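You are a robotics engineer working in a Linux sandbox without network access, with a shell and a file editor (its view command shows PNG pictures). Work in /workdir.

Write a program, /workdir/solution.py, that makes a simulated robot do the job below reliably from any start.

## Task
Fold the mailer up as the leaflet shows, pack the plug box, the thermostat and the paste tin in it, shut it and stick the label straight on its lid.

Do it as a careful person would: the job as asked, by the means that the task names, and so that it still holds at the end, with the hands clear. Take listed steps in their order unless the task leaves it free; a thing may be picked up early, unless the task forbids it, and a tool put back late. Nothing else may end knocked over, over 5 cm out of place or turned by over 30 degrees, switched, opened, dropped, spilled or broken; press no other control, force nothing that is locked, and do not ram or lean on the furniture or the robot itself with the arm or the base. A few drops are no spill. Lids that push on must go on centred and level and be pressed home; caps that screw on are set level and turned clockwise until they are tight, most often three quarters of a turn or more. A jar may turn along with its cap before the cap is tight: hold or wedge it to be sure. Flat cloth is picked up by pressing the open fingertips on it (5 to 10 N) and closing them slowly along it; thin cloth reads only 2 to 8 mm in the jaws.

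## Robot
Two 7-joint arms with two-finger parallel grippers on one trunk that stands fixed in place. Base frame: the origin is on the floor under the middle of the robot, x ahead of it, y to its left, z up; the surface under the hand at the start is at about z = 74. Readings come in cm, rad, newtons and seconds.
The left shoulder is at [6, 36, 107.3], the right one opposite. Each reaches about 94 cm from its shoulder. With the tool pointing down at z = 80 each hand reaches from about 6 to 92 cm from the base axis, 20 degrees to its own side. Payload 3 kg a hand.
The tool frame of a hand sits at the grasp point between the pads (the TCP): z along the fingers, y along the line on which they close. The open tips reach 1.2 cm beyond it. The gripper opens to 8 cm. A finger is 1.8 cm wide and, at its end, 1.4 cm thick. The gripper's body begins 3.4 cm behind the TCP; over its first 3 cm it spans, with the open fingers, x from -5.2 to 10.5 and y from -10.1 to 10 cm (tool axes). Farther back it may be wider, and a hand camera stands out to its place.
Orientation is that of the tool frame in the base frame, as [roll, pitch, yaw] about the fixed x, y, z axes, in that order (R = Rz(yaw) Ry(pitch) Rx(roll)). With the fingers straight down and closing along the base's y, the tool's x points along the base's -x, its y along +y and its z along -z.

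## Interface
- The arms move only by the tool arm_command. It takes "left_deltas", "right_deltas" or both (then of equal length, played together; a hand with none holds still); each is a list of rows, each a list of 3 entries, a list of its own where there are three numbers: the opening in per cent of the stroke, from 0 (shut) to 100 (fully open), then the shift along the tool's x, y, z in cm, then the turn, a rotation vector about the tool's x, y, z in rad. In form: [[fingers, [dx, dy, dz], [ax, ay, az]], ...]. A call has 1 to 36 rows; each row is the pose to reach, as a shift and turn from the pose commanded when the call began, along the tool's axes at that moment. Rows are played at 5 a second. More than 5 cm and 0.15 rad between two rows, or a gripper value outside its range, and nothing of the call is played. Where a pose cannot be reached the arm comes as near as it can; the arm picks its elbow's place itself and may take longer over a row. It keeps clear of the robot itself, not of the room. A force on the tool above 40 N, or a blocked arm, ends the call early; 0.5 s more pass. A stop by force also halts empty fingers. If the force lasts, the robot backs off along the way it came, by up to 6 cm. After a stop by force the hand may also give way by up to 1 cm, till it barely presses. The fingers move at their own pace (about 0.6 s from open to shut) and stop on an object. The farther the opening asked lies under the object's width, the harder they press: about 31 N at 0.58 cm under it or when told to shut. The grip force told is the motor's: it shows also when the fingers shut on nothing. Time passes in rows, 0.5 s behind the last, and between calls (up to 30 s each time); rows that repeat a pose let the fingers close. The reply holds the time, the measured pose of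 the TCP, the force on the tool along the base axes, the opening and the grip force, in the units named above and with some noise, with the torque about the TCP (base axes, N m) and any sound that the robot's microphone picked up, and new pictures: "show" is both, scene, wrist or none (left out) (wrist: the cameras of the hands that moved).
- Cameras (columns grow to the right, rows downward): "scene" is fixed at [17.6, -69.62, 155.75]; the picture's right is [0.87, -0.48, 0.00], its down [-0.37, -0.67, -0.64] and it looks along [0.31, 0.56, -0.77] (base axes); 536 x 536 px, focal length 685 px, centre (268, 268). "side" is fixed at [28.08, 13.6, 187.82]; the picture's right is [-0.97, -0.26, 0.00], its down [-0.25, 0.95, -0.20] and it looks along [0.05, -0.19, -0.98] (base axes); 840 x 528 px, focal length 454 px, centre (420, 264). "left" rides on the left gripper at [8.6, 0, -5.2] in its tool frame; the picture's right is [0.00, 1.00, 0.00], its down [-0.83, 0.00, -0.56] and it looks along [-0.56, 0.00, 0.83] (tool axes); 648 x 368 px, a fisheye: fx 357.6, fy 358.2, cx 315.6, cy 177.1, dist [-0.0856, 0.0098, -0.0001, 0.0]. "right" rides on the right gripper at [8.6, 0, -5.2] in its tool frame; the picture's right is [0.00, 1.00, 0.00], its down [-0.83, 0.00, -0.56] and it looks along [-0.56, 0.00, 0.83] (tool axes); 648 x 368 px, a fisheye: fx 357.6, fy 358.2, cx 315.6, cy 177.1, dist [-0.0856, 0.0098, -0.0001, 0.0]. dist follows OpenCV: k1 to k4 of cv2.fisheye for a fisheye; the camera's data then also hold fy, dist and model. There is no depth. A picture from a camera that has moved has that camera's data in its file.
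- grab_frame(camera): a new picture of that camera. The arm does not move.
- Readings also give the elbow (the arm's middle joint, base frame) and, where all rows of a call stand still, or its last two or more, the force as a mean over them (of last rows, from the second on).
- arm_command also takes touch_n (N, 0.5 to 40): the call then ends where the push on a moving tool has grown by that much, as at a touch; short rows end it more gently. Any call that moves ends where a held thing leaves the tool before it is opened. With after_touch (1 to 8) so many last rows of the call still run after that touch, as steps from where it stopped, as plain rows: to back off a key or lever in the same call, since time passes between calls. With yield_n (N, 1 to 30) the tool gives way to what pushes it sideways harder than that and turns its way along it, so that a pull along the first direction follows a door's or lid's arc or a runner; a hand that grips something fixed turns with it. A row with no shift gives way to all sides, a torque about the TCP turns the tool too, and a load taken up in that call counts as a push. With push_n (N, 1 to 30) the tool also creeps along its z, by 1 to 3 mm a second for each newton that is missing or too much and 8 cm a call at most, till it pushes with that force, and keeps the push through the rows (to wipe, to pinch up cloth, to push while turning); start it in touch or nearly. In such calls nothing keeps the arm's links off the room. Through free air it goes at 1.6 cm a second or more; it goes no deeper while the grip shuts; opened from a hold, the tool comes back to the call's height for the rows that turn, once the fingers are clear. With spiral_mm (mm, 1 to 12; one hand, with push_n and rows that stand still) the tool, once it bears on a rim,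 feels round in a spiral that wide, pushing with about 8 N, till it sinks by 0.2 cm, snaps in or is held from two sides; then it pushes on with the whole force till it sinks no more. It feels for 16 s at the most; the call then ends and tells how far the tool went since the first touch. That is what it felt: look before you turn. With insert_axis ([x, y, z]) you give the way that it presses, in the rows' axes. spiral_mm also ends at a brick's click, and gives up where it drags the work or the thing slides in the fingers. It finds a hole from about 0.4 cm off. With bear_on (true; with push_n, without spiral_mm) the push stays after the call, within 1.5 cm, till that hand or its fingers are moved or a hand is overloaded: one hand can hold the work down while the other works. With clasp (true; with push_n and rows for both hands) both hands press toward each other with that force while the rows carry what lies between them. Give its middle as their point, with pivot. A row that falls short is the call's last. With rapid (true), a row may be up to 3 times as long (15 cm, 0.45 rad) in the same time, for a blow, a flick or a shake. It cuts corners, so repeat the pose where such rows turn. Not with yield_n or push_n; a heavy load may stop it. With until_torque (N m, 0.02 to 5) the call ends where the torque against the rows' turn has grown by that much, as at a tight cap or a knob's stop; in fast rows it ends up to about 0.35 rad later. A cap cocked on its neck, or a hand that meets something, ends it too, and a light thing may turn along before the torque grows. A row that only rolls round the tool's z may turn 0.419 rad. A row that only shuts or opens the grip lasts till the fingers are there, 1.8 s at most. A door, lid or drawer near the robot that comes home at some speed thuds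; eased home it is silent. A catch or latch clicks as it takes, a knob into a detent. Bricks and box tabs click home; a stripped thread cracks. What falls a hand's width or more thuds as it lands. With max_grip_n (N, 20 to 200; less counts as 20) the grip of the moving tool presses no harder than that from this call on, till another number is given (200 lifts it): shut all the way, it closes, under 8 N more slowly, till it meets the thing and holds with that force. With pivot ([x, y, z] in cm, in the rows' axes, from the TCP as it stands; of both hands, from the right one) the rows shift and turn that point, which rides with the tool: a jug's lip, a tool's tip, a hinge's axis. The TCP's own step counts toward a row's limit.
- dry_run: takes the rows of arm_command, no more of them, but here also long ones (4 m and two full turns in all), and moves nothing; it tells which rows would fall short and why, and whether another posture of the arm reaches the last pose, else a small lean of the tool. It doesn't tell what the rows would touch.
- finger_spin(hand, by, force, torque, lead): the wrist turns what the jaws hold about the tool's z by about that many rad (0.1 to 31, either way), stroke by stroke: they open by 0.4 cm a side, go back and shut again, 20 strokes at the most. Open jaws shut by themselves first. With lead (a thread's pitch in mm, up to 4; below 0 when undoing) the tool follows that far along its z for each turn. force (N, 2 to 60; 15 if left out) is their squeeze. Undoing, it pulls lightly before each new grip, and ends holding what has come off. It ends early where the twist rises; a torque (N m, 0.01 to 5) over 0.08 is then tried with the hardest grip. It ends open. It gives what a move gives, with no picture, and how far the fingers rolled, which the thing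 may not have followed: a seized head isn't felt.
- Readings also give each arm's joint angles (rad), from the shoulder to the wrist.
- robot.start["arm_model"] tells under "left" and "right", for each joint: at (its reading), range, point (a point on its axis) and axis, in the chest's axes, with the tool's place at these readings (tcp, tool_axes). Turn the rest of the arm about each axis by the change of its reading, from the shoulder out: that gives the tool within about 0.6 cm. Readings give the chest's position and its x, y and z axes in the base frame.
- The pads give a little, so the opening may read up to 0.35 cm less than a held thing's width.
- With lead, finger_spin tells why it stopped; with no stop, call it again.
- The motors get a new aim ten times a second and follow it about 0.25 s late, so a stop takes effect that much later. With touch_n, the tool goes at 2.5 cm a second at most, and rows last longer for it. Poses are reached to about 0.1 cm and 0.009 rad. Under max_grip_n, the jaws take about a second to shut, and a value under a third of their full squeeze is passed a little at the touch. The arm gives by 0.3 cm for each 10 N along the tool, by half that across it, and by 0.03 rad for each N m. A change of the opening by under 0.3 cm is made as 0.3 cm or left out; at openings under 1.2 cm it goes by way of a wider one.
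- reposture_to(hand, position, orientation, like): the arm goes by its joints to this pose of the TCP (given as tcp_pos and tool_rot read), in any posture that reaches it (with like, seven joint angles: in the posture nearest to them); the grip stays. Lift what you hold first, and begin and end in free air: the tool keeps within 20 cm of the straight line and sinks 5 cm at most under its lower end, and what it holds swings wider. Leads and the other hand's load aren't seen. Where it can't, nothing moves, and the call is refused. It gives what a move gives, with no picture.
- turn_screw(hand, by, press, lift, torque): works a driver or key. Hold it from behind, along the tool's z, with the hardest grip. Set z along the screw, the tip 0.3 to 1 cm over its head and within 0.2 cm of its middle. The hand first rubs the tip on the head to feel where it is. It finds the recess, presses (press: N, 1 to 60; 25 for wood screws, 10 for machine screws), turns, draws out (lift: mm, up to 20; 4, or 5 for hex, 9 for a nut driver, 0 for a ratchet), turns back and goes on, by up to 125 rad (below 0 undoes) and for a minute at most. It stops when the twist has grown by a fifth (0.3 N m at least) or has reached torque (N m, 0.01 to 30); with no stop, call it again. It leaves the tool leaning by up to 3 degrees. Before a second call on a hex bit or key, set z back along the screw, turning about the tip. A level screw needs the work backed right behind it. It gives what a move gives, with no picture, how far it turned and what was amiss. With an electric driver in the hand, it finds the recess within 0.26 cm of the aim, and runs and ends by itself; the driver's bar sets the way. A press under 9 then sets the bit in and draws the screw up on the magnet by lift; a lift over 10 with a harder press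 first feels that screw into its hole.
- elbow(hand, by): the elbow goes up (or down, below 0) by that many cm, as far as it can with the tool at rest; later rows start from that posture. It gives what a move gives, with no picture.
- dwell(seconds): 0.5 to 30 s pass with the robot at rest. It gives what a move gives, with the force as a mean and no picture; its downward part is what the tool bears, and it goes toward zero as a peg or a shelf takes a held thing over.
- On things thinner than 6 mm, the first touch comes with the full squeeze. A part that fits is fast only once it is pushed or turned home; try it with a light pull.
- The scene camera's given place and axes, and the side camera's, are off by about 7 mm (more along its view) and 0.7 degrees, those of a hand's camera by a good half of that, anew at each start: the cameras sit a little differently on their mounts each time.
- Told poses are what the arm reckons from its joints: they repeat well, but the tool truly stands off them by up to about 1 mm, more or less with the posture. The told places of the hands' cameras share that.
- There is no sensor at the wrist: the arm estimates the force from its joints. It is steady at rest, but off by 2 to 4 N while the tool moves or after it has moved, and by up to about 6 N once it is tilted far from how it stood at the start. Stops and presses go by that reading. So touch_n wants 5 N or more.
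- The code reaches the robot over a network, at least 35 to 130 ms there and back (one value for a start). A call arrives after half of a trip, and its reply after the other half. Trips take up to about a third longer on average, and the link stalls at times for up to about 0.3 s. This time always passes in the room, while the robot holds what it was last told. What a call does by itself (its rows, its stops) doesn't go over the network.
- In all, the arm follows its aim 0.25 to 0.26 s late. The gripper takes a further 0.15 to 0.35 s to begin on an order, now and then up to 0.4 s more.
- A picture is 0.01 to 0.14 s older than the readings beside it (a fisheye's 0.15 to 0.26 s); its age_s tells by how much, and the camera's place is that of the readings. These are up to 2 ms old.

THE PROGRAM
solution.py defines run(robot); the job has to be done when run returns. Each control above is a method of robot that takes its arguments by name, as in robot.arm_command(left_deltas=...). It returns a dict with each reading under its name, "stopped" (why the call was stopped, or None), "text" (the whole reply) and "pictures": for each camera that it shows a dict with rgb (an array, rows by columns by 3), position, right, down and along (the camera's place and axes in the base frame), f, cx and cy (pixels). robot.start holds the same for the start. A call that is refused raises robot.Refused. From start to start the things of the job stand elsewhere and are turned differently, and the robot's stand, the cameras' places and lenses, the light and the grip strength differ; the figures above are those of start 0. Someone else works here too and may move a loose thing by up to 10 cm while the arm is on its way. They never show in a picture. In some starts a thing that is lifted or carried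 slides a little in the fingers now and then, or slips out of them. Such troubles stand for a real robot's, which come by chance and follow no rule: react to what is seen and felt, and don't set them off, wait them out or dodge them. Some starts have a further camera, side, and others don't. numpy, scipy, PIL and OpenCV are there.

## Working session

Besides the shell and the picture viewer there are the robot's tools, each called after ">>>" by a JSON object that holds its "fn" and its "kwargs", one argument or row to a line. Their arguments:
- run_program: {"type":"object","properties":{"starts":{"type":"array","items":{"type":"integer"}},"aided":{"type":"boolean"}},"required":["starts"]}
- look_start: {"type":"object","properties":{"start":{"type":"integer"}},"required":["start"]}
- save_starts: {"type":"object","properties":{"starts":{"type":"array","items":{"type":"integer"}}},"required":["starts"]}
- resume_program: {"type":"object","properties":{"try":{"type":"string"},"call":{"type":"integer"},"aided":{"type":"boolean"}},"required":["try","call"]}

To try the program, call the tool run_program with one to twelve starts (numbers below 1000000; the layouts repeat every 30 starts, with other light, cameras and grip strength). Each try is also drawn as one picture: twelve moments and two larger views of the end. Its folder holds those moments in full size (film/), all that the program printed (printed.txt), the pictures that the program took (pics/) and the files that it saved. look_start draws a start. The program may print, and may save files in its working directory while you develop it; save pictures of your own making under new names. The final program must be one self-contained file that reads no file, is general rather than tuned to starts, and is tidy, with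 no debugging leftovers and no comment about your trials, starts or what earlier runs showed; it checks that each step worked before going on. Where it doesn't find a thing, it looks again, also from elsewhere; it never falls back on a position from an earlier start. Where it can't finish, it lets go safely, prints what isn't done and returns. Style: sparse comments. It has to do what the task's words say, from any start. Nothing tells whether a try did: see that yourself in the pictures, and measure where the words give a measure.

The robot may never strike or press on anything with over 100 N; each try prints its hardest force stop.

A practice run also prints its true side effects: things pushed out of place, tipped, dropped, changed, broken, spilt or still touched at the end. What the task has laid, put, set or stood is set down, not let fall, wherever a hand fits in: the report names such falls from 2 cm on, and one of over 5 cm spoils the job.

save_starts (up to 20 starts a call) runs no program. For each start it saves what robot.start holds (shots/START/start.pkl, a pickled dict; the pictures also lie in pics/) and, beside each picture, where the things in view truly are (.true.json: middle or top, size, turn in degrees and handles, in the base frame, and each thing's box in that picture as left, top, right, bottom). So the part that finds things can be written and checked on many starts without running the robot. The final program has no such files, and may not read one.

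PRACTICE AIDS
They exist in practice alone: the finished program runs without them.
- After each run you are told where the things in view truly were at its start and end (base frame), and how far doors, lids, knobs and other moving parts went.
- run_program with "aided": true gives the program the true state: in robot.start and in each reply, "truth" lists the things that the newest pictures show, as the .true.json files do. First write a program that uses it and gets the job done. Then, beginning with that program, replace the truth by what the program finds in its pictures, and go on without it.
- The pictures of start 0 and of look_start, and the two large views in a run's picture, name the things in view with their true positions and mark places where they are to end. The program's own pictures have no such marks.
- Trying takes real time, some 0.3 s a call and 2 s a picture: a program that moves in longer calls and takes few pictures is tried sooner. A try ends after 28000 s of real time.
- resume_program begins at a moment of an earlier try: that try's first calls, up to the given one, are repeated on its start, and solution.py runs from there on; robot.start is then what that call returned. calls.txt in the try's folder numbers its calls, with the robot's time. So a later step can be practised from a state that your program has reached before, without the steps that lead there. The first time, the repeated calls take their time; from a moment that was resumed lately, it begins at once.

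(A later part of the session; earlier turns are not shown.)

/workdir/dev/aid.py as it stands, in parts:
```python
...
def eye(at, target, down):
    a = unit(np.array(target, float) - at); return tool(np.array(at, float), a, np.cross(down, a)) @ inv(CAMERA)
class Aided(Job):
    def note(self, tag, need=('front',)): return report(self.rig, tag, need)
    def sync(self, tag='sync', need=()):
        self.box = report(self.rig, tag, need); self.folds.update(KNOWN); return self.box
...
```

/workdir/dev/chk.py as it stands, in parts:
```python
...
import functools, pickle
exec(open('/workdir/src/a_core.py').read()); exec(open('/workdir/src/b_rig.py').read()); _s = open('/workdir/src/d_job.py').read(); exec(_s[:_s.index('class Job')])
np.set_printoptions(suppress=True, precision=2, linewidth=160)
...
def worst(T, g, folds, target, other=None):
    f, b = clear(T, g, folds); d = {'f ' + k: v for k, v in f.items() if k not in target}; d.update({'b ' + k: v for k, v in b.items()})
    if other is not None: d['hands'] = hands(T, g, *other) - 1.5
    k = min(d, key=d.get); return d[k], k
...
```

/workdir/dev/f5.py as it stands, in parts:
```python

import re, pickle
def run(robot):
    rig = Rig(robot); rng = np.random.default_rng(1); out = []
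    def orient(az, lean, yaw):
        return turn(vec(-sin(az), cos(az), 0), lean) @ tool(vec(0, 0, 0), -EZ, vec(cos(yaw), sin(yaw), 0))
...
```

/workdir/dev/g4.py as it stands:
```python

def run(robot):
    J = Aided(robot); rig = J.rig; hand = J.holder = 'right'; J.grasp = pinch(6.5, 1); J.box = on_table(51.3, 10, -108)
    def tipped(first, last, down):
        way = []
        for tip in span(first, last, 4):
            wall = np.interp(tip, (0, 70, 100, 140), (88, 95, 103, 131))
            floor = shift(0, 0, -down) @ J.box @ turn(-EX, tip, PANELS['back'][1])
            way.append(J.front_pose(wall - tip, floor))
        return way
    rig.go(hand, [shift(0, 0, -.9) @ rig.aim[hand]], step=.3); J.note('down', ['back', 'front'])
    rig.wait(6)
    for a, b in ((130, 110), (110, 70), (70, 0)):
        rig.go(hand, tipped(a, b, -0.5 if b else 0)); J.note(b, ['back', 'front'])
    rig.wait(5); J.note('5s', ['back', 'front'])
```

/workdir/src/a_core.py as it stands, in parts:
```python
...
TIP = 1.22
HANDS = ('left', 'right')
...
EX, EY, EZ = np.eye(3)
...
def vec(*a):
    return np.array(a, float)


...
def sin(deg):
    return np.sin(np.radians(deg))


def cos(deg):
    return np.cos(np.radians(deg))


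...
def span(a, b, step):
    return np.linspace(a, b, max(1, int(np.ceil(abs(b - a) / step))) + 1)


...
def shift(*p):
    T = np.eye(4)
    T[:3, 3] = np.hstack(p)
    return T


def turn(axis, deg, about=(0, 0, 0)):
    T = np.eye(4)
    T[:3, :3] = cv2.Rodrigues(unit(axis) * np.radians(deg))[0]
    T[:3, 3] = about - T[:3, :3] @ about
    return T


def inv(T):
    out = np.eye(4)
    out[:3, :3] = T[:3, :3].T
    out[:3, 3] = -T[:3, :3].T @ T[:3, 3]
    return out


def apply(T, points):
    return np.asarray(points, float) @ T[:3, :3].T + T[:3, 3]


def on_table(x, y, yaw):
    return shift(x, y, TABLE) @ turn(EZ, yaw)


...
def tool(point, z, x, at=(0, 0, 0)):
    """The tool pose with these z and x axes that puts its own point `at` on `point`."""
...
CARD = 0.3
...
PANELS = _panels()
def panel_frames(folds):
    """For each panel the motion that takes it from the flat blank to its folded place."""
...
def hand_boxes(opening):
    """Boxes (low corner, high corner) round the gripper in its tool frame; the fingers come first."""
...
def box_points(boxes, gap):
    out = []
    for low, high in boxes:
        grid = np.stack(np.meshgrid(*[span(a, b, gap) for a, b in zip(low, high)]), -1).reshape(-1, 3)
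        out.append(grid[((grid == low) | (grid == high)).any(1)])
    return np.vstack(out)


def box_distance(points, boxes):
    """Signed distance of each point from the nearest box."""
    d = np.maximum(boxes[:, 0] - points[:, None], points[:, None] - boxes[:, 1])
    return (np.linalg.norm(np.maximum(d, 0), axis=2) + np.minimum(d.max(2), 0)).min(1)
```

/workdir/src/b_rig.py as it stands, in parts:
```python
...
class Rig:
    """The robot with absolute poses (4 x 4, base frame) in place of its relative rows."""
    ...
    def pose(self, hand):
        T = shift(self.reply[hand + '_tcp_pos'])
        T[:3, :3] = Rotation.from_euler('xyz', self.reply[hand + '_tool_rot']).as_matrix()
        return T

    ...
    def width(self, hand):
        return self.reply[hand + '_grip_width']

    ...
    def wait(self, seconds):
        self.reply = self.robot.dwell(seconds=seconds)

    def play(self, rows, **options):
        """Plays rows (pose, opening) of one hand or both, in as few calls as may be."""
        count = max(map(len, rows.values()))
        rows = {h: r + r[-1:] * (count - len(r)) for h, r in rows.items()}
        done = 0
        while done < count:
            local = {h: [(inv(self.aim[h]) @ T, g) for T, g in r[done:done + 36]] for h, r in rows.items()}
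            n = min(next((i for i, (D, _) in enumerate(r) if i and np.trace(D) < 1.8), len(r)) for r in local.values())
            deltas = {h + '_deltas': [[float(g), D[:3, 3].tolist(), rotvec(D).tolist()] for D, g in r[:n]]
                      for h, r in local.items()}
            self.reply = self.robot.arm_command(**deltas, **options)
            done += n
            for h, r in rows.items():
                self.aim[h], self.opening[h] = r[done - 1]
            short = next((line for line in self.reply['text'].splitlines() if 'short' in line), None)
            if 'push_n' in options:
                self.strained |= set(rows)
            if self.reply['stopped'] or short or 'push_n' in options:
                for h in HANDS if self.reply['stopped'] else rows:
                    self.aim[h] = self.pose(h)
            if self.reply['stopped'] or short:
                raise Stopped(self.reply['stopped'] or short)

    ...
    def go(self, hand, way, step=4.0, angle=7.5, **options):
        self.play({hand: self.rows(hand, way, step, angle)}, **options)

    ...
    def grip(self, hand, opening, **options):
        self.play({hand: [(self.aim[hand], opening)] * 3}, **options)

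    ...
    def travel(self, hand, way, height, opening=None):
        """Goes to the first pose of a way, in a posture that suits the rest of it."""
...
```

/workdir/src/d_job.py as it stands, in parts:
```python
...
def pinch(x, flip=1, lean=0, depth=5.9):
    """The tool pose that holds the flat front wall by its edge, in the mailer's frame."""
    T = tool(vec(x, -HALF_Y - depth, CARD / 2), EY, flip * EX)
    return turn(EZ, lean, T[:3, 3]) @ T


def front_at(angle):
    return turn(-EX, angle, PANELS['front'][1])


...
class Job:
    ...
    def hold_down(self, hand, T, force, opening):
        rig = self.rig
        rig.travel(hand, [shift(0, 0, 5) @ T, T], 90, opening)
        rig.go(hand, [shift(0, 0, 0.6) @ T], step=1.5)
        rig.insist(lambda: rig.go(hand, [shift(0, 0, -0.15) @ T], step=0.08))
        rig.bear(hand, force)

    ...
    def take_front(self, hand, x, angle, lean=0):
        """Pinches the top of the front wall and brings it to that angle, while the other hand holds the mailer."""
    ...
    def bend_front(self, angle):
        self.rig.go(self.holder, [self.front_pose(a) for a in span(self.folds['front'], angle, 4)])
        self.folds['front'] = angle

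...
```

```bash
cd /workdir && cat runs/043_start15/calls.txt | tail -4; ls runs/043_start15/film; python -c "
import cv2
im=cv2.imread('runs/043_start15/film.png'); cv2.imwrite('pics/a.png', im[600:])"
```

```text
100 194.4 s arm_command
101 194.5 s grab_frame
102 201.1 s dwell
103 203.3 s arm_command
00_149s.png
01_158s.png
02_158s.png
03_167s.png
04_167s.png
05_177s.png
06_177s.png
07_188s.png
08_188s.png
09_201s.png
10_201s.png
11_203s.png
```

View /workdir/pics/a.png

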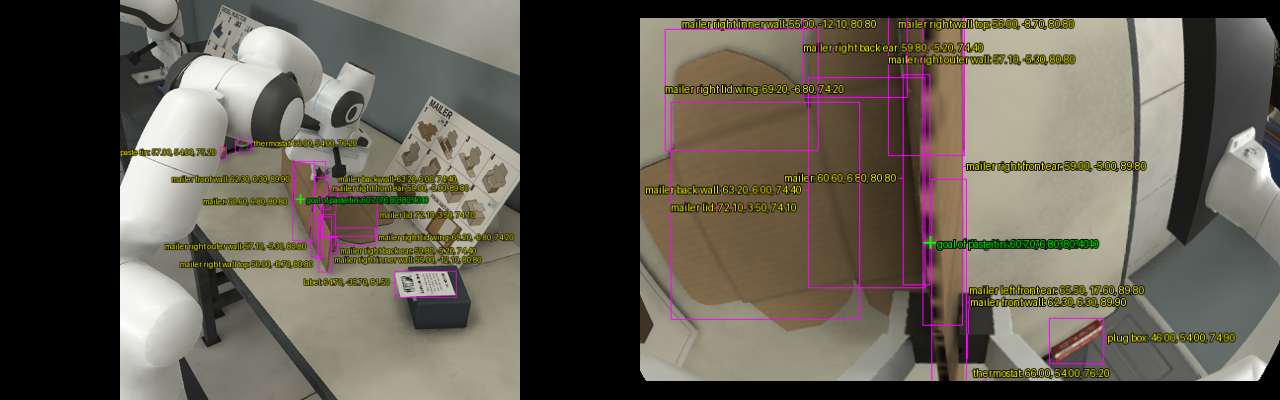

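```bash
cd /workdir && python - <<'E'
p='src/b_rig.py'; s=open(p).read()
s=s.replace("""            done += n
            for h, r in rows.items():
""","""            relaxed = re.search(r'row (\\d+) \\((\\w+) hand\\): the held thing left', self.reply['stopped'] or '')
            if relaxed and self.width(relaxed[2]) > CARD / 2:
                done += min(n, max(1, int(relaxed[1]) - 1))
                self.aim = {h: self.pose(h) for h in HANDS}
                rows = {h: self.rows(h, r[min(done, count - 1):]) for h, r in rows.items()}
                return self.play(rows, **options)
            done += n
            for h, r in rows.items():
""")
open(p,'w').write(s)
p='src/a_core.py'; s=open(p).read()
s=s.replace("import cv2\n","import re\n\nimport cv2\n",1); open(p,'w').write(s)
p='dev/g4.py'; s=open(p).read()
i=s.index("    rig.go(hand, [shift(0, 0, -.9)")
s=s[:i]+"""    for a, b in ((100, 70), (70, 0)):
        rig.go(hand, tipped(a, b, -0.5 if b else 0)); J.note(b, ['back', 'front'])
    rig.wait(5); J.note('5s', ['back', 'front'])
"""
open(p,'w').write(s)
E
./mk g4
```

```text
(no output)
```

>>> {"fn": "resume_program", "kwargs": {
  "try": "043_start15",
  "call": 103,
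  "aided": true
}}

```text
start 15: the program ran to its end; ended at 216 s after 6 calls; force stops 0; side effects: order box front is still touched; picture: runs/044_start15/film.png
truly, at the start (base frame, cm): mailer middle [54.0, -5.3, 74.1], turned -83.0 degrees; plug box middle [47.8, 32.7, 74.9], turned -22.0 degrees; mailer inside top [54.4, -5.3, 74.3], turned -83.0 degrees; thermostat middle [82.0, 23.6, 76.2], turned 160.0 degrees; paste tin middle [58.5, 25.8, 75.2], turned 167.0 degrees; label middle [64.7, -35.7, 81.5], turned -121.0 degrees; label feeder middle [66.9, -37.0, 77.7], turned -121.0 degrees; mailer left inner wall middle [51.6, 14.3, 74.1], turned to 0.0 degrees (shut 90.0, open 0.0); mailer right inner wall middle [56.4, -24.9, 74.1], turned to 0.0 degrees (shut 90.0, open 0.0); mailer right wall top middle [56.0, -21.4, 74.1], turned to 0.0 degrees (shut 90.0, open 0.0); mailer right outer wall middle [55.5, -17.8, 74.1], turned to 0.0 degrees (shut 90.0, open 0.0); mailer right back ear middle [64.6, -15.9, 74.1], turned to 0.0 degrees (shut 90.0, open 0.0); mailer left wall top middle [52.1, 10.8, 74.1], turned to 0.0 degrees (shut 90.0, open 0.0); mailer left outer wall middle [52.5, 7.2, 74.1], turned to 0.0 degrees (shut 90.0, open 0.0); mailer right front ear middle [46.2, -18.1, 74.1], turned to -0.0 degrees (shut 90.0, open 0.0); mailer right lid wing middle [73.9, -13.6, 74.1], turned to 0.0 degrees (shut 90.0, open 0.0)
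truly, at the end (base frame, cm): mailer middle [54.8, 8.5, 74.4], turned -108.0 degrees; plug box middle [46.0, 54.0, 74.9], turned 0.0 degrees; mailer inside top [55.2, 8.3, 74.5], turned -108.0 degrees; thermostat middle [66.0, 54.0, 76.2], turned 160.0 degrees; paste tin middle [57.0, 54.0, 75.2], turned 167.0 degrees; label middle [64.7, -35.7, 81.5], turned -121.0 degrees; mailer right front ear middle [43.3, -0.1, 77.0], turned to -0.0 degrees (shut 90.0, open 0.0); mailer front wall middle [47.0, 11.1, 77.1], turned to 47.0 degrees (shut 90.0, open 0.0); mailer right outer wall middle [50.8, -3.5, 74.4], turned to 0.2 degrees (shut 90.0, open 0.0); mailer right wall top middle [49.7, -6.9, 74.4], turned to -0.0 degrees (shut 90.0, open 0.0); mailer right inner wall middle [48.6, -10.3, 74.4], turned to -0.0 degrees (shut 90.0, open 0.0); mailer left front ear middle [50.7, 22.2, 77.0], turned to -0.6 degrees (shut 90.0, open 0.0); mailer right back ear middle [58.4, -5.1, 76.9], turned to -0.0 degrees (shut 90.0, open 0.0); mailer back wall middle [62.2, 6.0, 77.0], turned to 62.4 degrees (shut 90.0, open 0.0); mailer left outer wall middle [58.8, 20.4, 74.4], turned to 0.0 degrees (shut 90.0, open 0.0); mailer right lid wing middle [62.8, -5.4, 85.3], turned to 0.2 degrees (shut 90.0, open 0.0)
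truly, parts that move: mailer left inner wall turns from 90 (shut) to 0 (open) degrees: 0 at the start, 0 to 0 on the way, 0 at the end; mailer right inner wall turns from 90 (shut) to 0 (open) degrees: 0 at the start, 0 to 0 on the way, -0 at the end; mailer right wall top turns from 90 (shut) to 0 (open) degrees: 0 at the start, 0 to 0 on the way, -0 at the end; mailer right outer wall turns from 90 (shut) to 0 (open) degrees: 0 at the start, -0.3 to 0.2 on the way, 0.2 at the end; mailer right back ear turns from 90 (shut) to 0 (open) degrees: 0 at the start, -0.3 to 0.2 on the way, -0 at the end; mailer left wall top turns from 90 (shut) to 0 (open) degrees: 0 at the start, 0 to 0 on the way, -0 at the end; mailer left outer wall turns from 90 (shut) to 0 (open) degrees: 0 at the start, -0.4 to 0 on the way, 0 at the end; mailer right front ear turns from 90 (shut) to 0 (open) degrees: -0 at the start, -0 to -0 on the way, -0 at the end
70: box [56.9  7.8] -107.4 z5.45 t62 |front=21 back=63 | r [ 6.06 -3.58 18.11] F[ 1 -1  1] w0.48
0: box [54.8  8.5] -108.1 z0.25 t2 |front=47 back=62 | r [  6.13 -10.12   6.05] F[-1 -2  1] w0.74
5s: box [54.8  8.5] -108.1 z0.25 t2 |front=47 back=62 | r [  6.13 -10.12   6.08] F[-1 -2  1] w0.74
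```

```bash
cd /workdir && for r in runs/01[0-9]* runs/02[0-2]*; do echo "== $r"; cut -c1-110 $r/printed.txt | grep -iv "^left_\|^right_" | tail -7; done | cut -c1-120 | head -110
```

```text
== runs/010_start15
hold l [-4.95  3.02  1.72] F [-4.  -8.8 20.3]
["right joints allow a turn about the tool's z of: [4.014, -3.491]"]
push r [  6.57 -13.83   1.36] F [ 0.6 -5.8  0.4] l [-4.89  3.11  1.74] F [-2.4 -6.4 18.6] FW 0.0 [54.8, -4.3, 
10 r [  6.57 -13.67   2.34] F [ 1.3 -4.8 -2.1] l [-4.88  3.14  1.74] F [-1.9 -5.6 18.6] FW 8.4 [54.8, -4.3, 74
20 r [  6.52 -12.49   3.56] F [-0.4 -2.6 -0.4] l [-4.88  3.16  1.74] F [-1.4 -4.6 18. ] FW -0.0 [54.9, -4.4, 7
== runs/011_start15
free r [ 5.93 -9.14  7.63] F [-0.8 -2.5  0.9] l [-2.8   3.03  1.77] F [ 0.5 -1.3  0.1] FW 0.1 [57.5, -3.4, 74.
--- y 0 13
push r [  5.97 -12.95   1.22] F [ 0.7 -3.7  1.8] l [-2.23  1.32  1.77] F [ 1.   0.4 -0.7] FW 0.0 [58.2, -2.8, 
6 r [  6.03 -12.41   1.78] F [ 0.6 -4.5  0.4] l [-2.25  1.36  1.83] F [0.3 1.  0.4] FW 3.3 [58.6, -2.5, 74.2] 
12 r [  5.99 -11.91   2.41] F [ 1.  -6.9  0.2] l [-2.22  1.42  1.89] F [-0.1  2.2  1.4] FW 6.7 [58.9, -2.3, 74
20 r [  6.06 -11.3    3.29] F [ 1.6 -7.2  0. ] l [-2.24  1.54  2.02] F [-0.5  3.4  2.9] FW 11.4 [59.2, -2.1, 7
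free r [  6.02 -14.15   7.33] F [-0.9 -1.7  0.5] l [-2.23  1.32  1.76] F [ 1.2 -1.3 -1.1] FW 0.5 [59.2, -2.2, 
== runs/012_start15
["right hand out of reach, approached as far as the arm can: row 5 (row 5: the arm would meet the robot's body
6 r [  2.64 -11.33   1.93] F [-0.7 -2.4  0.4] l [0.04 3.83 1.69] F [0.4 0.1 1.4] FW 1.3 [56.8, -4.0, 74.1] 0
free r [  2.65 -14.35   5.96] F [-1.9  0.2  1. ] l [0.04 3.83 1.68] F [ 0.7 -0.3  2. ] FW 1.3 [56.8, -4.0, 74.
--- x 5 15
push r [  2.7  -11.76   1.29] F [-1.5 -2.6  0.7] l [0.27 2.21 1.69] F [ 0.9 -0.1 -1.7] FW 1.0 [58.5, -3.3, 74.
6 r [  2.71 -10.27   1.92] F [-1.3 -1.6  1.2] l [0.27 2.2  1.69] F [ 0.7 -0.9 -1.5] FW 1.1 [59.2, -2.8, 74.1] 
free r [  2.75 -13.29   5.93] F [-2.1  0.2  0.5] l [0.28 2.2  1.69] F [ 1.  -0.3 -2.2] FW 1.1 [59.2, -2.8, 74.
== runs/013_start15
push r [  2.75 -13.95   1.21] F [ 0.9 -8.4  3.4] l [-0.05  4.92  1.72] F [-1.   0.2 17.5] FW 0.7 [55.0, -4.4, 
44 r [  2.8  -13.08   5.58] F [  1.4 -12.5   0.1] l [-0.04  5.    1.88] F [-0.6  1.8 19.2] FW 12.4 [55.2, -4.4
free r [  2.81 -15.66   9.7 ] F [-1.7 -3.   0.7] l [-0.06  4.97  1.72] F [-0.1  1.5 17.4] FW 0.0 [55.0, -4.4, 
--- x 0 9
push r [  2.61 -13.5    1.3 ] F [ 0.3 -9.1  3.5] l [-0.05  4.98  1.72] F [ 0.   2.  17.5] FW -0.0 [55.0, -4.4,
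44 r [  2.65 -10.87   5.9 ] F [-0.5 -0.3  0.6] l [-0.05  4.99  1.72] F [-0.3  1.7 17.7] FW 0.6 [55.1, -4.4, 74
free r [  2.7  -13.88   9.98] F [-1.2 -0.8  0.6] l [-0.04  4.98  1.72] F [-0.2  1.7 18.1] FW 0.6 [55.1, -4.4, 
== runs/014_start15
hold l [0.07 0.   1.56] F [-1.4 -4.  16.6] None
near r [25.53  0.39  3.81] F [-1.2 -4.4  7. ] l [0.08 0.02 1.6 ] F [ 0.8 -1.8 -0.4] [0.09, -0.09, 0.04] [0.0, 
stopped in row 19 (right hand): the force on the tool passed its limit at 41 N (the readings are from after th
== runs/015_start15
hold r [-0.05  0.04  1.58] F [-0.2 -5.8 16.9] None
near l [-24.35   0.06   1.21] F [-0.9 -1.   0. ] r [-0.04  0.05  1.61] F [-1.7 -2.2  2.9] [-0.07, -0.1, -0.14]
push l [-24.13   0.04   1.24] F [-2.3 -0.9 -0.1] r [-0.03  0.06  1.62] F [-1.1 -1.9  2.6] [-0.05, -0.09, -0.16
10 l [-23.81   0.1    3.57] F [ 0.5 -0.5 -1.1] r [-0.05  0.04  1.62] F [-1.4 -2.1  2.5] [-0.05, -0.08, -0.14] 
== runs/016_start15
20 l [-23.23  -0.16   5.81] F [-2.9  1.9 -1.7] r [-0.03  0.09  1.59] F [-0.3 -3.7 14.6] [0.02, 0.23, 0.01] [10
30 l [-22.08  -0.14   7.79] F [-3.1 -0.8 -0.7] r [-0.03  0.09  1.59] F [-0.2 -4.  15.1] [0.01, 0.23, 0.02] [15
40 l [-20.48  -0.17   9.53] F [ 0.2 -0.4 -1.6] r [-0.03  0.09  1.59] F [ 0.9 -3.5 17.3] [-0.01, 0.22, 0.07] [2
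50 l [-18.71  -0.17  10.83] F [-1.  -0.7 -1.6] r [-0.03  0.09  1.59] F [ 0.6 -2.8 16.3] [-0.02, 0.25, 0.05] [2
60 l [-16.73  -0.13  11.74] F [-0.1 -0.1 -1.1] r [-0.02  0.1   1.59] F [ 0.6 -2.3 15. ] [0.01, 0.23, 0.06] [2.
free l [-25.76  -0.19  11.73] F [ 1.   0.1 -0.9] r [-0.02  0.1   1.59] F [ 1.1 -2.8 16.7] [-0.03, 0.27, 0.08] 
free 20 l [-25.76  -0.19  11.73] F [ 1.   0.1 -0.9] r [-0.02  0.1   1.59] F [ 1.1 -2.8 16.7] [-0.03, 0.27, 0.0
== runs/017_start15
push l [-23.78   0.1    1.52] F [-4.7 -1.4  0. ] r [0.02 0.08 1.56] F [ 0.9 -2.8 16.5] [2.3, 3.5, -1.4] 0
up l [-22.41   0.03   3.01] F [ 1.9 -0.4 -2.7] r [0.12 0.06 1.58] F [ 3.2 -3.5 16.9] [9.4, 9.7, 4.3] 0
STOP stopped in row 4 (right hand): the force on the tool passed its limit at 40 N (the reading [[52.34, 17.42
under l [-21.74   0.1    2.87] F [ 2.3 -0.9 -3.9] r [0.12 0.08 1.61] F [-0.9 -0.4  0.1] [10.2, 8.7, 3.4] 0
stopped in row 4 (right hand): the force on the tool passed its limit at 40 N (the readings are from after the
== runs/018_start15
free l [-21.7    0.03   5.34] F [ 3.4 -0.5 -3.2] r [0.09 0.11 1.59] F [ 2.2 -2.1 17.6] [23.1, 6.2, 1.4] 0
curl 32 l [-16.27   0.14   9.23] F [ 0.  -0.7 -4.1] r [0.09 0.11 1.59] F [ 1.6 -1.5 16.5] [54.3, 9.7, 3.6] 0
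more l [-12.26   0.1    8.74] F [ 0.5 -0.7 -3.9] r [0.09 0.11 1.59] F [ 1.5 -1.7 16.8] [77.5, 9.4, 3.5] 0
free l [-24.27   0.     7.21] F [ 2.7 -1.4 -1.6] r [0.08 0.11 1.59] F [ 1.9 -1.3 16.6] [35.4, 6.2, 1.4] 0
STOP stopped in row 9 (left hand): the force on the tool passed its limit at 40 N (the readings [[53.05, 11.18
to 60 l [-15.46   0.12   3.52] F [ 3.   0.4 -4.6] r [0.12 0.09 1.61] F [-0.8 -1.2  0.8] [39.8, 6.0, 1.2] 0
stopped in row 9 (left hand): the force on the tool passed its limit at 40 N (the readings are from after the 
== runs/019_start15
   free l [-20.72  -0.07   6.92] F [ 4.3  0.2 -3.3] [63.8, 4.1, 0.9] 0 [54.9, -4.6, 74.1]
to 150 l [-5.99  0.05  4.22] F [-5.  -2.3  5. ] [141.0, 4.2, 0.8] 0 [55.1, -5.1, 74.1]
   free l [-20.76  -0.     6.89] F [ 3.7  0.  -4.1] [71.6, 4.3, 0.8] 0 [55.1, -5.1, 74.1]
to 170 l [-5.13  0.36  4.05] F [-11.6  -5.2  31.7] [142.7, 4.3, 0.7] 0 [55.5, -6.0, 74.1]
STOP stopped in row 2 (left hand): the force on the tool passed its limit at 52 N (the readings [[54.67, 0.64,
   free l [-4.96  0.49  4.27] F [0.7 0.7 0.3] [138.8, 4.4, 0.7] 0 [55.7, -6.4, 74.1]
stopped in row 2 (left hand): the force on the tool passed its limit at 52 N (the readings are from after the 
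== runs/020_start15
to 150 l [-6.01  0.03  4.02] F [-0.1  0.1  1.2] [109.1, 5.1, 0.1] 0 [55.4, -8.1, 74.1]
to 160 l [-5.25  0.13  3.65] F [3.3 0.6 8. ] [124.8, -2.9, -7.2] 0 [55.4, -8.1, 74.1]
to 170 l [-4.98  0.15  3.09] F [-0.2 -1.8 14.2] [141.0, -11.9, -12.0] 0 [55.1, -7.7, 74.1]
to 176 l [-4.85  0.16  3.13] F [-6.3 -5.8 26. ] [141.7, -9.7, -9.6] 0 [55.1, -7.7, 74.1]
STOP stopped in row 2 (left hand): the force on the tool passed its limit at 40 N (the readings [[54.42, 0.52,
free l [-4.87  0.23  3.2 ] F [1.7 0.5 1.2] [138.1, 0.0, -0.1] 0 [55.1, -8.0, 74.1]
stopped in row 2 (left hand): the force on the tool passed its limit at 40 N (the readings are from after the 
== runs/021_start15
  File "solution.py", line 411, in run
    rig.travel('left', [eye(c + vec(-13, 3, 6), c, -EZ)], 95); rig.picture('left')
    ~~~~~~~~~~^^^^^^^^^^^^^^^^^^^^^^^^^^^^^^^^^^^^^^^^^^^^^^^
  File "solution.py", line 365, in travel
    raise Failed(f'the {hand} arm cannot reach there')
<run_path>.Failed: the left arm cannot reach there
== runs/022_start15
    ~~~~~~^^^^^^^^^^^^^^^^^^^^^^^^^^^^^^^^^^^^^^^^^^^^^^^^^^^^^^^^^^^^^^^^^^^^^^^^^^^^^^^^^^^^^^^^^^^^^^^^^^^^
  File "solution.py", line 331, in go
    self.play({hand: self.rows(hand, way, step, angle)}, **options)
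    ~~~~~~~~~^^^^^^^^^^^^^^^^^^^^^^^^^^^^^^^^^^^^^^^^^^^^^^^^^^^^^^
  File "solution.py", line 318, in play
    raise Stopped(self.reply['stopped'] or 'a pose was out of reach')
<run_path>.Stopped: a pose was out of reach
```

```bash
cd /workdir
python - <<'E'
p='src/a_core.py'; s=open(p).read()
s+='''

def leaning(azimuth, lean, spin):
    """The tool's turn when it leans toward that azimuth; at spin 0 its camera is on top."""
    d = vec(cos(azimuth), sin(azimuth), 0)
    return tool(vec(0, 0, 0), -d * sin(lean) - EZ * cos(lean), -d * cos(lean) + EZ * sin(lean)) @ turn(EZ, spin)


def outer_face(name, gap=0.25):
    outline = PANELS[name][3][:, :2].astype(np.float32)
    grid = np.stack(np.meshgrid(*map(span, outline.min(0), outline.max(0), (gap, gap))), -1).reshape(-1, 2)
    return np.array([(x, y, 0) for x, y in grid if cv2.pointPolygonTest(outline, (float(x), float(y)), True) > -0.01])


FACES = {name: outer_face(name) for name in PANELS}


def against(R, name, point, folds, opening=0):
    """The tool, turned by R, with its fingers just touching a panel's outer face at a point of the flat blank."""
    F = panel_frames(folds)[name]
    face, fingers = apply(F, FACES[name]), hand_boxes(opening)[:6]
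    near, far = 0.0, 5.0
    for _ in range(10):
        T = shift(apply(F, (*point, -(near + far) / 2))) @ R @ shift(0, 0, -0.4)
        if box_distance(apply(inv(T), face), fingers).min() > 0:
            far = (near + far) / 2
        else:
            near = (near + far) / 2
    return T
'''
open(p,'w').write(s)
E
cat > dev/s4.py <<'E'
exec(open('/workdir/dev/chk.py').read())
from scipy.optimize import minimize
H = (front_at(90) @ pinch(-7, -1), 3)
C = on_table(54, 8, -90)
def table(name, pt, R, angles, f0):
    for e in angles:
        f = dict(f0, **{name: e}); T = against(R(e) if callable(R) else R, name, pt, f); print(e, T[:3, 3], '%.2f %s' % worst(T, 0, f, [name], H))
f = {'front': 90, 'back': 64}
table('right front ear', (13.2, -11), leaning(-23, 24, 29), (0, 45, 90, 115, 138), f)
f['right front ear'] = 75
def search(name, angles, f, x0, var):
    def cost(x):
        R = leaning(*x[:3]); w = 9
        for e in angles:
            for v in var:
                g = dict(f, **{name: e}, **v); T = against(R, name, x[3:5] / 10, g); w = min(w, worst(T, 0, g, [name], H)[0])
        return -w + .003 * x[1] + 5 * max(0, x[3] - 133) / 10 + 5 * max(0, x[4] - 103) / 10 + max(0, 80 - x[4]) + max(0, 118 - x[3])
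    r = minimize(cost, x0, method='Nelder-Mead', options=dict(maxfev=150, initial_simplex=np.vstack([x0, x0 + np.eye(5) * 10]))); return r.x, r.fun
for angles in ((0, 40), (40, 90), (90, 138)):
    for x0 in ([0, 55, 0, 128, 95], [-30, 30, 0, 128, 95]):
        print(angles, *search('right back ear', angles, f, np.array(x0, float), [{'back': 62}, {'back': 74}]))
E
time python dev/s4.py
```

```text
0 [13.35 -8.    5.37] 2.90 f front
45 [13.08 -4.2   5.37] 2.19 f front
90 [11.05 -2.01  5.37] 1.75 f front
115 [ 9.04 -1.63  5.37] 1.68 f front
138 [ 7.47 -1.8   5.37] 0.31 hands
(0, 40) [ 48.29 -29.45  80.97 119.09 102.53] 0.05958254500323164
(0, 40) [  0.36 -32.26   9.65 127.42 102.95] 0.04926784231951127
(40, 90) [-11.72  61.35   5.93 131.24  98.55] -1.2799719459121262
(40, 90) [ -6.06 -39.84  52.95 121.44 102.02] 0.026282275910737868
(90, 138) [ -0.04  -6.65  37.41 122.22  82.68] 0.12546651904395853
(90, 138) [ -8.96 -10.98  25.53 118.99  95.93] 0.113711585309444
real	0m44.670s
user	0m42.417s
sys	0m2.348s
```

```bash
cd /workdir && cat > dev/srch.py <<'E'
"""grid search for stick orientations"""
exec(open('/workdir/dev/chk.py').read())
import itertools
@functools.lru_cache(None)
def cp(g):
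    B = hand_boxes(g); a = np.linspace(0, 2 * np.pi, 14, endpoint=False)
    wrist = np.array([(4.6 * np.cos(t), 4.6 * np.sin(t), -z) for t in a for z in np.arange(10.4, 29.5, 2.5)])
    return box_points(B[:6], .9), np.vstack([box_points(B[6:], 1.6), wrist])
COARSE = {n: outer_face(n, .7) for n in PANELS}
def solid(g): return np.vstack([hand_boxes(g), [((-4.2, -4.2, -29), (4.2, 4.2, -10.4))]])
def score(T, g, F, skip, other=None, cloud=None):
    """min clearance: hand boxes against panel point clouds, table, other hand"""
    B = solid(g); Ti = inv(T); rest, own = cloud
    d = {'card': box_distance(apply(Ti, rest), B).min(), 'own': box_distance(apply(Ti, own), B[6:]).min(), 'table': apply(T, np.vstack(cp(g)))[:, 2].min() - .3}
    if other is not None: d['hands'] = box_distance(apply(Ti @ other[0], cp(other[1])[1]), B).min() - 1.5
    k = min(d, key=d.get); return d[k], k
def clouds(folds, skip):
    F = panel_frames(folds); P = {n: apply(F[n], COARSE[n] + (0, 0, .15)) for n in PANELS}
    rest = np.vstack([p for n, p in P.items() if n not in skip]); return F, (rest[rest[:, 2] > .6], np.vstack([P[n] for n in skip]))
def search(name, pts, angles, variants, grid, other=None, cap=1.5):
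    Rs = list(itertools.product(*grid)); out = np.full((len(angles), len(Rs), len(pts)), 9.)
    for i, e in enumerate(angles):
        for f in variants:
            f = dict(f, **{name: e}); F, cl = clouds(f, [name])
            for j, r in enumerate(Rs):
                for k, pt in enumerate(pts):
                    if out[i, j, k] < 0: continue
                    T = against(leaning(*r), name, pt, f); m = -apply(inv(F[name]), apply(T, (0, 0, .4)))[2]
                    out[i, j, k] = min(out[i, j, k], score(T, 0, F, name, other, cl)[0] if m < 2.6 else -1)
    return Rs, out
def best(Rs, out, pts, angles, n=4, cap=1.5):
    lean = np.array([r[1] for r in Rs])[:, None]
    for i in range(len(angles) - 1):
        w = out[i:i + 2].min(0); o = np.argsort(-(np.minimum(w, cap) - .004 * lean).ravel())[:n]
        print(angles[i:i + 2], ['%s %s %.1f' % (Rs[q // len(pts)], pts[q % len(pts)], w.ravel()[q]) for q in o])
E
cat > dev/s4.py <<'E'
exec(open('/workdir/dev/srch.py').read())
H = (front_at(90) @ pinch(-7, -1), 3)
V = [{'front': 90, 'right front ear': 75, 'back': b} for b in (62, 76)]
pts = [(13.3, 10.2)]; A = (0, 35, 70, 105, 138)
Rs, out = search('right back ear', pts, A, V, (range(-90, 46, 15), range(20, 71, 10), range(-90, 91, 15)), H); best(Rs, out, pts, A, 6)
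E
time python dev/s4.py
```

```text
(0, 35) ['(15, 60, -15) (13.3, 10.2) 0.1', '(30, 60, -15) (13.3, 10.2) 0.0', '(0, 60, -15) (13.3, 10.2) -0.0', '(45, 40, 45) (13.3, 10.2) -0.3', '(15, 50, -15) (13.3, 10.2) -0.2', '(45, 60, -15) (13.3, 10.2) -0.4']
(35, 70) ['(-15, 60, 0) (13.3, 10.2) 1.6', '(-15, 60, -15) (13.3, 10.2) 1.3', '(-30, 60, -15) (13.3, 10.2) 1.2', '(-30, 50, -15) (13.3, 10.2) 1.2', '(-15, 50, 0) (13.3, 10.2) 1.1', '(-30, 60, 0) (13.3, 10.2) 1.1']
(70, 105) ['(-15, 30, -90) (13.3, 10.2) 1.3', '(-45, 30, 75) (13.3, 10.2) 1.2', '(-60, 40, 60) (13.3, 10.2) 1.2', '(-30, 50, 15) (13.3, 10.2) 1.1', '(-15, 60, 15) (13.3, 10.2) 1.1', '(-60, 50, 15) (13.3, 10.2) 1.0']
(105, 138) ['(-15, 30, -90) (13.3, 10.2) 1.2', '(-30, 30, -90) (13.3, 10.2) 1.1', '(-15, 20, -90) (13.3, 10.2) 1.0', '(-15, 40, -90) (13.3, 10.2) 1.0', '(-30, 50, 15) (13.3, 10.2) 0.8', '(-15, 40, -75) (13.3, 10.2) 0.6']
real	0m23.726s
user	0m22.747s
sys	0m1.140s
```

```bash
cd /workdir && cat >> dev/aid.py <<'E'
def sweep_way(J, name, point, keys, step=6):
    """keys: (angle, azimuth, lean, spin)"""
    K = np.array(keys, float); out = []
    for e in span(K[0, 0], K[-1, 0], step):
        R = leaning(*[np.interp(e, K[:, 0], K[:, i]) for i in (1, 2, 3)])
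        out.append(J.box @ against(R, name, point, dict(J.folds, **{name: e})))
    return out
E
cat > dev/g5.py <<'E'

def run(robot):
    J = Aided(robot); rig = J.rig
    rig.grip('right', 60); rig.go('right', [shift(0, 0, 6) @ rig.aim['right']]); B = J.sync('free', ['front', 'back'])
    P = B @ tool(vec(19.5, 0, CARD), -EZ, EX, at=(0, 0, TIP)); J.hold_down('right', P, 12, 0)
    J.take_front('left', -7, 75); J.bend_front(90); J.note('pinched', ['front', 'back']); rig.rest('right')
    B = J.sync('sync', ['front', 'back'])
    n = 'right front ear'
    way = sweep_way(J, n, (13.2, -11), [(-12, -23, 24, 29), (138, -23, 28, 29)])
    rig.travel('right', [shift(0, 0, 5) @ way[0]] + way, 92, 0); rig.go('right', way[:1], step=1.5); rig.go('right', way, step=.8); J.note('ear', [n]); rig.wait(5)
    rig.go('right', way[::-1][:15], step=1.5); rig.go('right', [shift(0, 0, 5) @ rig.aim['right']]); J.sync('free', [n, 'back'])
    n = 'right back ear'
    way = sweep_way(J, n, (13.5, 10.3), [(-10, 0, 65, 0), (35, 0, 65, 0), (70, -20, 57, 5), (105, -30, 50, 15), (138, -30, 50, 15)])
    out = shift(5 * B[:3, 0]) @ way[0]
    rig.travel('right', [out] + way, 92, 0); rig.go('right', way[:1], step=1)
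    for a, b in ((0, 9), (8, 15), (14, 21), (20, 99)):
        rig.go('right', way[a:b], step=.8); J.note('ear', [n, 'back'])
    rig.wait(5)
    rig.go('right', way[::-1][:13], step=1.5); rig.go('right', [shift(4 * B[:3, 0] + 3 * EZ) @ rig.aim['right']]); J.sync('free', [n, 'back'])
E
./mk g5 15 -108 54.8 8.5; tail -2 runs/044_start15/calls.txt
```

```text
mock ok 32 calls 73 s
108 215.8 s dwell
109 215.9 s grab_frame
```

>>> {"fn": "resume_program", "kwargs": {
  "try": "044_start15",
  "call": 109,
  "aided": true
}}

```text
start 15: the program crashed; ended at 290 s after 37 calls; force stops 1, the hardest at 40 N; side effects: order box front is still touched; picture: runs/045_start15/film.png
truly, at the start (base frame, cm): mailer middle [54.0, -5.3, 74.1], turned -83.0 degrees; plug box middle [47.8, 32.7, 74.9], turned -22.0 degrees; mailer inside top [54.4, -5.3, 74.3], turned -83.0 degrees; thermostat middle [82.0, 23.6, 76.2], turned 160.0 degrees; paste tin middle [58.5, 25.8, 75.2], turned 167.0 degrees; label middle [64.7, -35.7, 81.5], turned -121.0 degrees; label feeder middle [66.9, -37.0, 77.7], turned -121.0 degrees; mailer left inner wall middle [51.6, 14.3, 74.1], turned to 0.0 degrees (shut 90.0, open 0.0); mailer right inner wall middle [56.4, -24.9, 74.1], turned to 0.0 degrees (shut 90.0, open 0.0); mailer right wall top middle [56.0, -21.4, 74.1], turned to 0.0 degrees (shut 90.0, open 0.0); mailer right outer wall middle [55.5, -17.8, 74.1], turned to 0.0 degrees (shut 90.0, open 0.0); mailer right back ear middle [64.6, -15.9, 74.1], turned to 0.0 degrees (shut 90.0, open 0.0); mailer left wall top middle [52.1, 10.8, 74.1], turned to 0.0 degrees (shut 90.0, open 0.0); mailer left outer wall middle [52.5, 7.2, 74.1], turned to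 0.0 degrees (shut 90.0, open 0.0); mailer right front ear middle [46.2, -18.1, 74.1], turned to -0.0 degrees (shut 90.0, open 0.0); mailer right lid wing middle [73.9, -13.6, 74.1], turned to 0.0 degrees (shut 90.0, open 0.0)
truly, at the end (base frame, cm): mailer middle [57.7, 8.6, 74.1], turned -108.0 degrees; plug box middle [46.0, 54.0, 74.9], turned 0.0 degrees; mailer inside top [58.0, 8.4, 74.3], turned -108.0 degrees; thermostat middle [66.0, 54.0, 76.2], turned 160.0 degrees; paste tin middle [57.0, 54.0, 75.2], turned 167.0 degrees; label middle [64.7, -35.7, 81.5], turned -121.0 degrees; mailer left front ear middle [54.2, 22.0, 77.0], turned to -0.5 degrees (shut 90.0, open 0.0); mailer front wall middle [50.6, 10.8, 77.1], turned to 66.6 degrees (shut 90.0, open 0.0); mailer right back ear middle [61.2, -4.9, 77.0], turned to -0.0 degrees (shut 90.0, open 0.0); mailer right lid wing middle [65.0, -4.9, 85.7], turned to 0.2 degrees (shut 90.0, open 0.0); mailer right inner wall middle [51.7, -10.2, 74.2], turned to 0.3 degrees (shut 90.0, open 0.0); mailer right wall top middle [52.8, -6.9, 74.2], turned to 0.2 degrees (shut 90.0, open 0.0); mailer left outer wall middle [61.5, 20.6, 74.2], turned to 0.5 degrees (shut 90.0, open 0.0); mailer right outer wall middle [53.8, -3.4, 74.2], turned to 0.0 degrees (shut 90.0, open 0.0); mailer left wall top middle [62.6, 24.0, 74.2], turned to 0.2 degrees (shut 90.0, open 0.0); mailer right front ear middle [50.1, 1.1, 78.1], turned to 80.6 degrees (shut 90.0, open 0.0)
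truly, parts that move: mailer left inner wall turns from 90 (shut) to 0 (open) degrees: 0 at the start, 0 to 0.2 on the way, 0.2 at the end; mailer right inner wall turns from 90 (shut) to 0 (open) degrees: 0 at the start, 0 to 1.4 on the way, 0.3 at the end; mailer right wall top turns from 90 (shut) to 0 (open) degrees: 0 at the start, -0.2 to 0.7 on the way, 0.2 at the end; mailer right outer wall turns from 90 (shut) to 0 (open) degrees: 0 at the start, -2.9 to 1.9 on the way, 0 at the end; mailer right back ear turns from 90 (shut) to 0 (open) degrees: 0 at the start, -0.3 to 0.2 on the way, -0 at the end; mailer left wall top turns from 90 (shut) to 0 (open) degrees: 0 at the start, 0 to 0.2 on the way, 0.2 at the end; mailer left outer wall turns from 90 (shut) to 0 (open) degrees: 0 at the start, -0.4 to 0.8 on the way, 0.5 at the end; mailer right front ear turns from 90 (shut) to 0 (open) degrees: -0 at the start, -0 to 138.9 on the way, 80.6 at the end
free: box [54.9  8.4] -108.1 z-0.05 t0 |front=27 back=64 lid=5 | r [  6.13 -10.3   12.01] F[-1 -1  1] w4.74
pinched: box [56.5  8. ] -111.7 z0.05 t0 |front=71 | l [-6.15 -8.15  6.7 ] F[ 6 -6 14] w0.47 | r [19.51 -0.32  1.52] F[-2 -1 12] w0.00
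sync: box [57.4  8.4] -108.6 z0.05 t0 |front=68 back=64 lid=5 | l [-6.05 -8.51  6.55] F[ 4 -4 11] w0.48
ear: box [57.8  8.5] -106.8 z-0.05 t0 |front=65 back=64 RFE=139 | l [-6.22 -8.65  6.47] F[ 2 -3  9] w0.50 | r [ 7.37 -4.71  6.72] F[1 0 1] w0.00
free: box [57.8  8.5] -107.5 z-0.05 t0 |front=65 RFE=81 | l [-6.13 -8.74  6.45] F[ 1 -3  8] w0.52 | r [12.96 -6.4  11.03] F[-2 -2  0] w0.00
Traceback (most recent call last):
  File "solution.py", line 683, in run
    rig.travel('right', [out] + way, 92, 0); rig.go('right', way[:1], step=1)
    ~~~~~~~~~~^^^^^^^^^^^^^^^^^^^^^^^^^^^^^
  File "solution.py", line 437, in travel
    self.go(hand, lead[:1] + [(T, self.opening[hand] if opening is None else opening) for T in lead[1:]], step=4.8)
    ~~~~~~~^^^^^^^^^^^^^^^^^^^^^^^^^^^^^^^^^^^^^^^^^^^^^^^^^^^^^^^^^^^^^^^^^^^^^^^^^^^^^^^^^^^^^^^^^^^^^^^^^^^^^^^^
  File "solution.py", line 371, in go
    self.play({hand: self.rows(hand, way, step, angle)}, **options)
    ~~~~~~~~~^^^^^^^^^^^^^^^^^^^^^^^^^^^^^^^^^^^^^^^^^^^^^^^^^^^^^^
  File "solution.py", line 658, in _logged
    q0 = {h: self.joints(h) for h in rows}; T0 = dict(self.aim); _play(self, rows, **o)
                                                                 ~~~~~^^^^^^^^^^^^^^^^^
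  File "solution.py", line 358, in play
    raise Stopped(self.reply['stopped'] or short)
<run_path>.Stopped: stopped in row 16 (right hand): the force on the tool passed its limit at 40 N (the readings are from after the stop); the commanded pose is now the measured one
```

```bash
cd /workdir && python -c "
import cv2
im=cv2.imread('runs/045_start15/film.png'); cv2.imwrite('pics/a.png', im[600:])"; cat runs/045_start15/calls.txt | sed -n '110,125p' | tr '\n' ';'
```

```text
110 217.5 s arm_command;111 218.5 s arm_command;112 218.5 s grab_frame;113 220.9 s arm_command;114 222.1 s arm_command;115 224.7 s arm_command;116 227.3 s arm_command;117 231.1 s arm_command;118 233.2 s arm_command;119 234.6 s arm_command;120 238.4 s arm_command;121 239.6 s arm_command;122 241.2 s arm_command;123 241.3 s grab_frame;124 241.3 s grab_frame;125 241.4 s grab_frame;
```

View /workdir/pics/a.png

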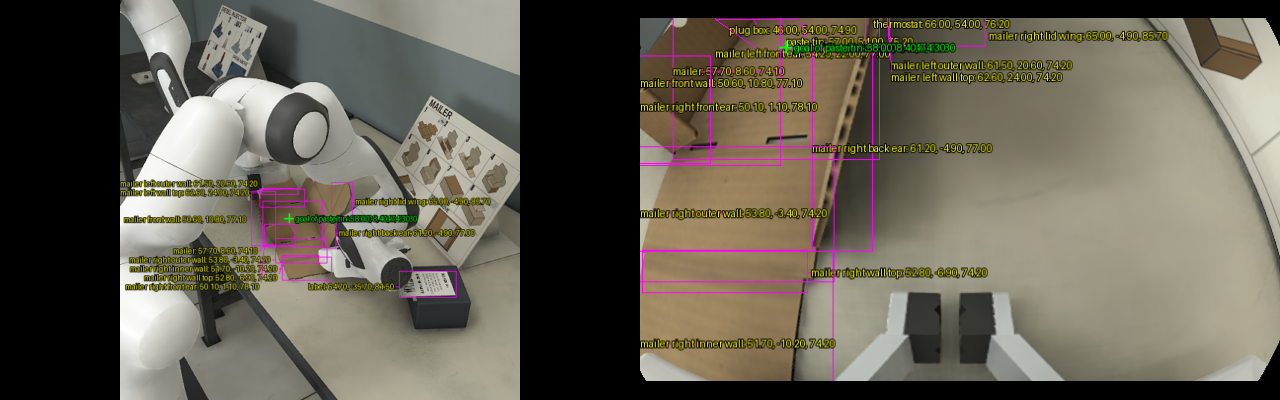

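```bash
cd /workdir
cat >> dev/srch.py <<'E'
def slide_in(R, start, direction, name, folds, far=8):
    """moves the tool (tip middle at start) along direction till the fingers touch the panel; None if it misses"""
    F = panel_frames(folds)[name]; face = apply(F, FACES[name]); fingers = hand_boxes(0)[:6]; T = shift(start) @ R @ shift(0, 0, -TIP); s = 0
    for _ in range(14):
        d = box_distance(apply(inv(T), face), fingers).min()
        if d < .04: return T if s > 0 else None
        T = shift(direction * d) @ T; s += d
        if s > far: return None
    return T if d < .15 else None
def search2(name, pts, angles, variants, grid, other=None, lap=.9):
    """the tip's middle lies over flat point pt (seen along the panel's normal)"""
    Rs = list(itertools.product(*grid)); out = np.full((len(angles), len(Rs), len(pts)), 9.)
    for i, e in enumerate(angles):
        for f in variants:
            f = dict(f, **{name: e}); F, cl = clouds(f, [name]); n = F[name][:3, 2]
            for j, r in enumerate(Rs):
                R = leaning(*r)
                for k, pt in enumerate(pts):
                    if out[i, j, k] < 0: continue
                    T = slide_in(R, apply(F[name], (*pt, -6)), n, name, f)
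                    out[i, j, k] = -2 if T is None else min(out[i, j, k], score(T, 0, F, name, other, cl)[0])
    return Rs, out
E
cat > dev/s4.py <<'E'
exec(open('/workdir/dev/srch.py').read())
H = (front_at(90) @ pinch(-7, -1), 3)
V = [{'front': 90, 'right front ear': 78, 'back': b} for b in (62, 72)]
pts = [(13.8, 9.), (13.8, 10.2)]; A = (0, 30, 60, 100, 138)
Rs, out = search2('right back ear', pts, A, V, (range(-75, 31, 15), (25, 35, 45), range(-90, 91, 15)), H); best(Rs, out, pts, A, 6)
E
time python dev/s4.py
```

```text
(0, 30) ['(0, 45, -15) (13.8, 10.2) 1.0', '(-15, 45, -30) (13.8, 10.2) 0.4', '(0, 45, -15) (13.8, 9.0) 0.1', '(0, 35, -15) (13.8, 10.2) 0.1', '(-15, 45, -15) (13.8, 10.2) 0.1', '(0, 35, -15) (13.8, 9.0) 0.0']
(30, 60) ['(-60, 35, 45) (13.8, 10.2) 1.9', '(-30, 35, -15) (13.8, 9.0) 1.6', '(-30, 35, -15) (13.8, 10.2) 1.8', '(-45, 35, 60) (13.8, 10.2) 1.7', '(-30, 35, 75) (13.8, 10.2) 1.5', '(-15, 45, 0) (13.8, 10.2) 1.9']
(60, 100) ['(-15, 25, -90) (13.8, 10.2) 1.9', '(-15, 25, -90) (13.8, 9.0) 1.7', '(-75, 35, 45) (13.8, 10.2) 1.7', '(0, 35, -90) (13.8, 10.2) 1.6', '(-15, 35, -90) (13.8, 9.0) 1.5', '(-45, 35, 75) (13.8, 10.2) 1.8']
(100, 138) ['(-30, 25, -90) (13.8, 10.2) 1.5', '(-30, 35, -90) (13.8, 10.2) 1.6', '(-15, 35, -90) (13.8, 10.2) 1.9', '(-30, 25, -90) (13.8, 9.0) 1.3', '(-15, 35, -75) (13.8, 10.2) 1.3', '(-15, 25, -90) (13.8, 9.0) 1.2']
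real	0m15.751s
user	0m14.837s
sys	0m1.035s
```

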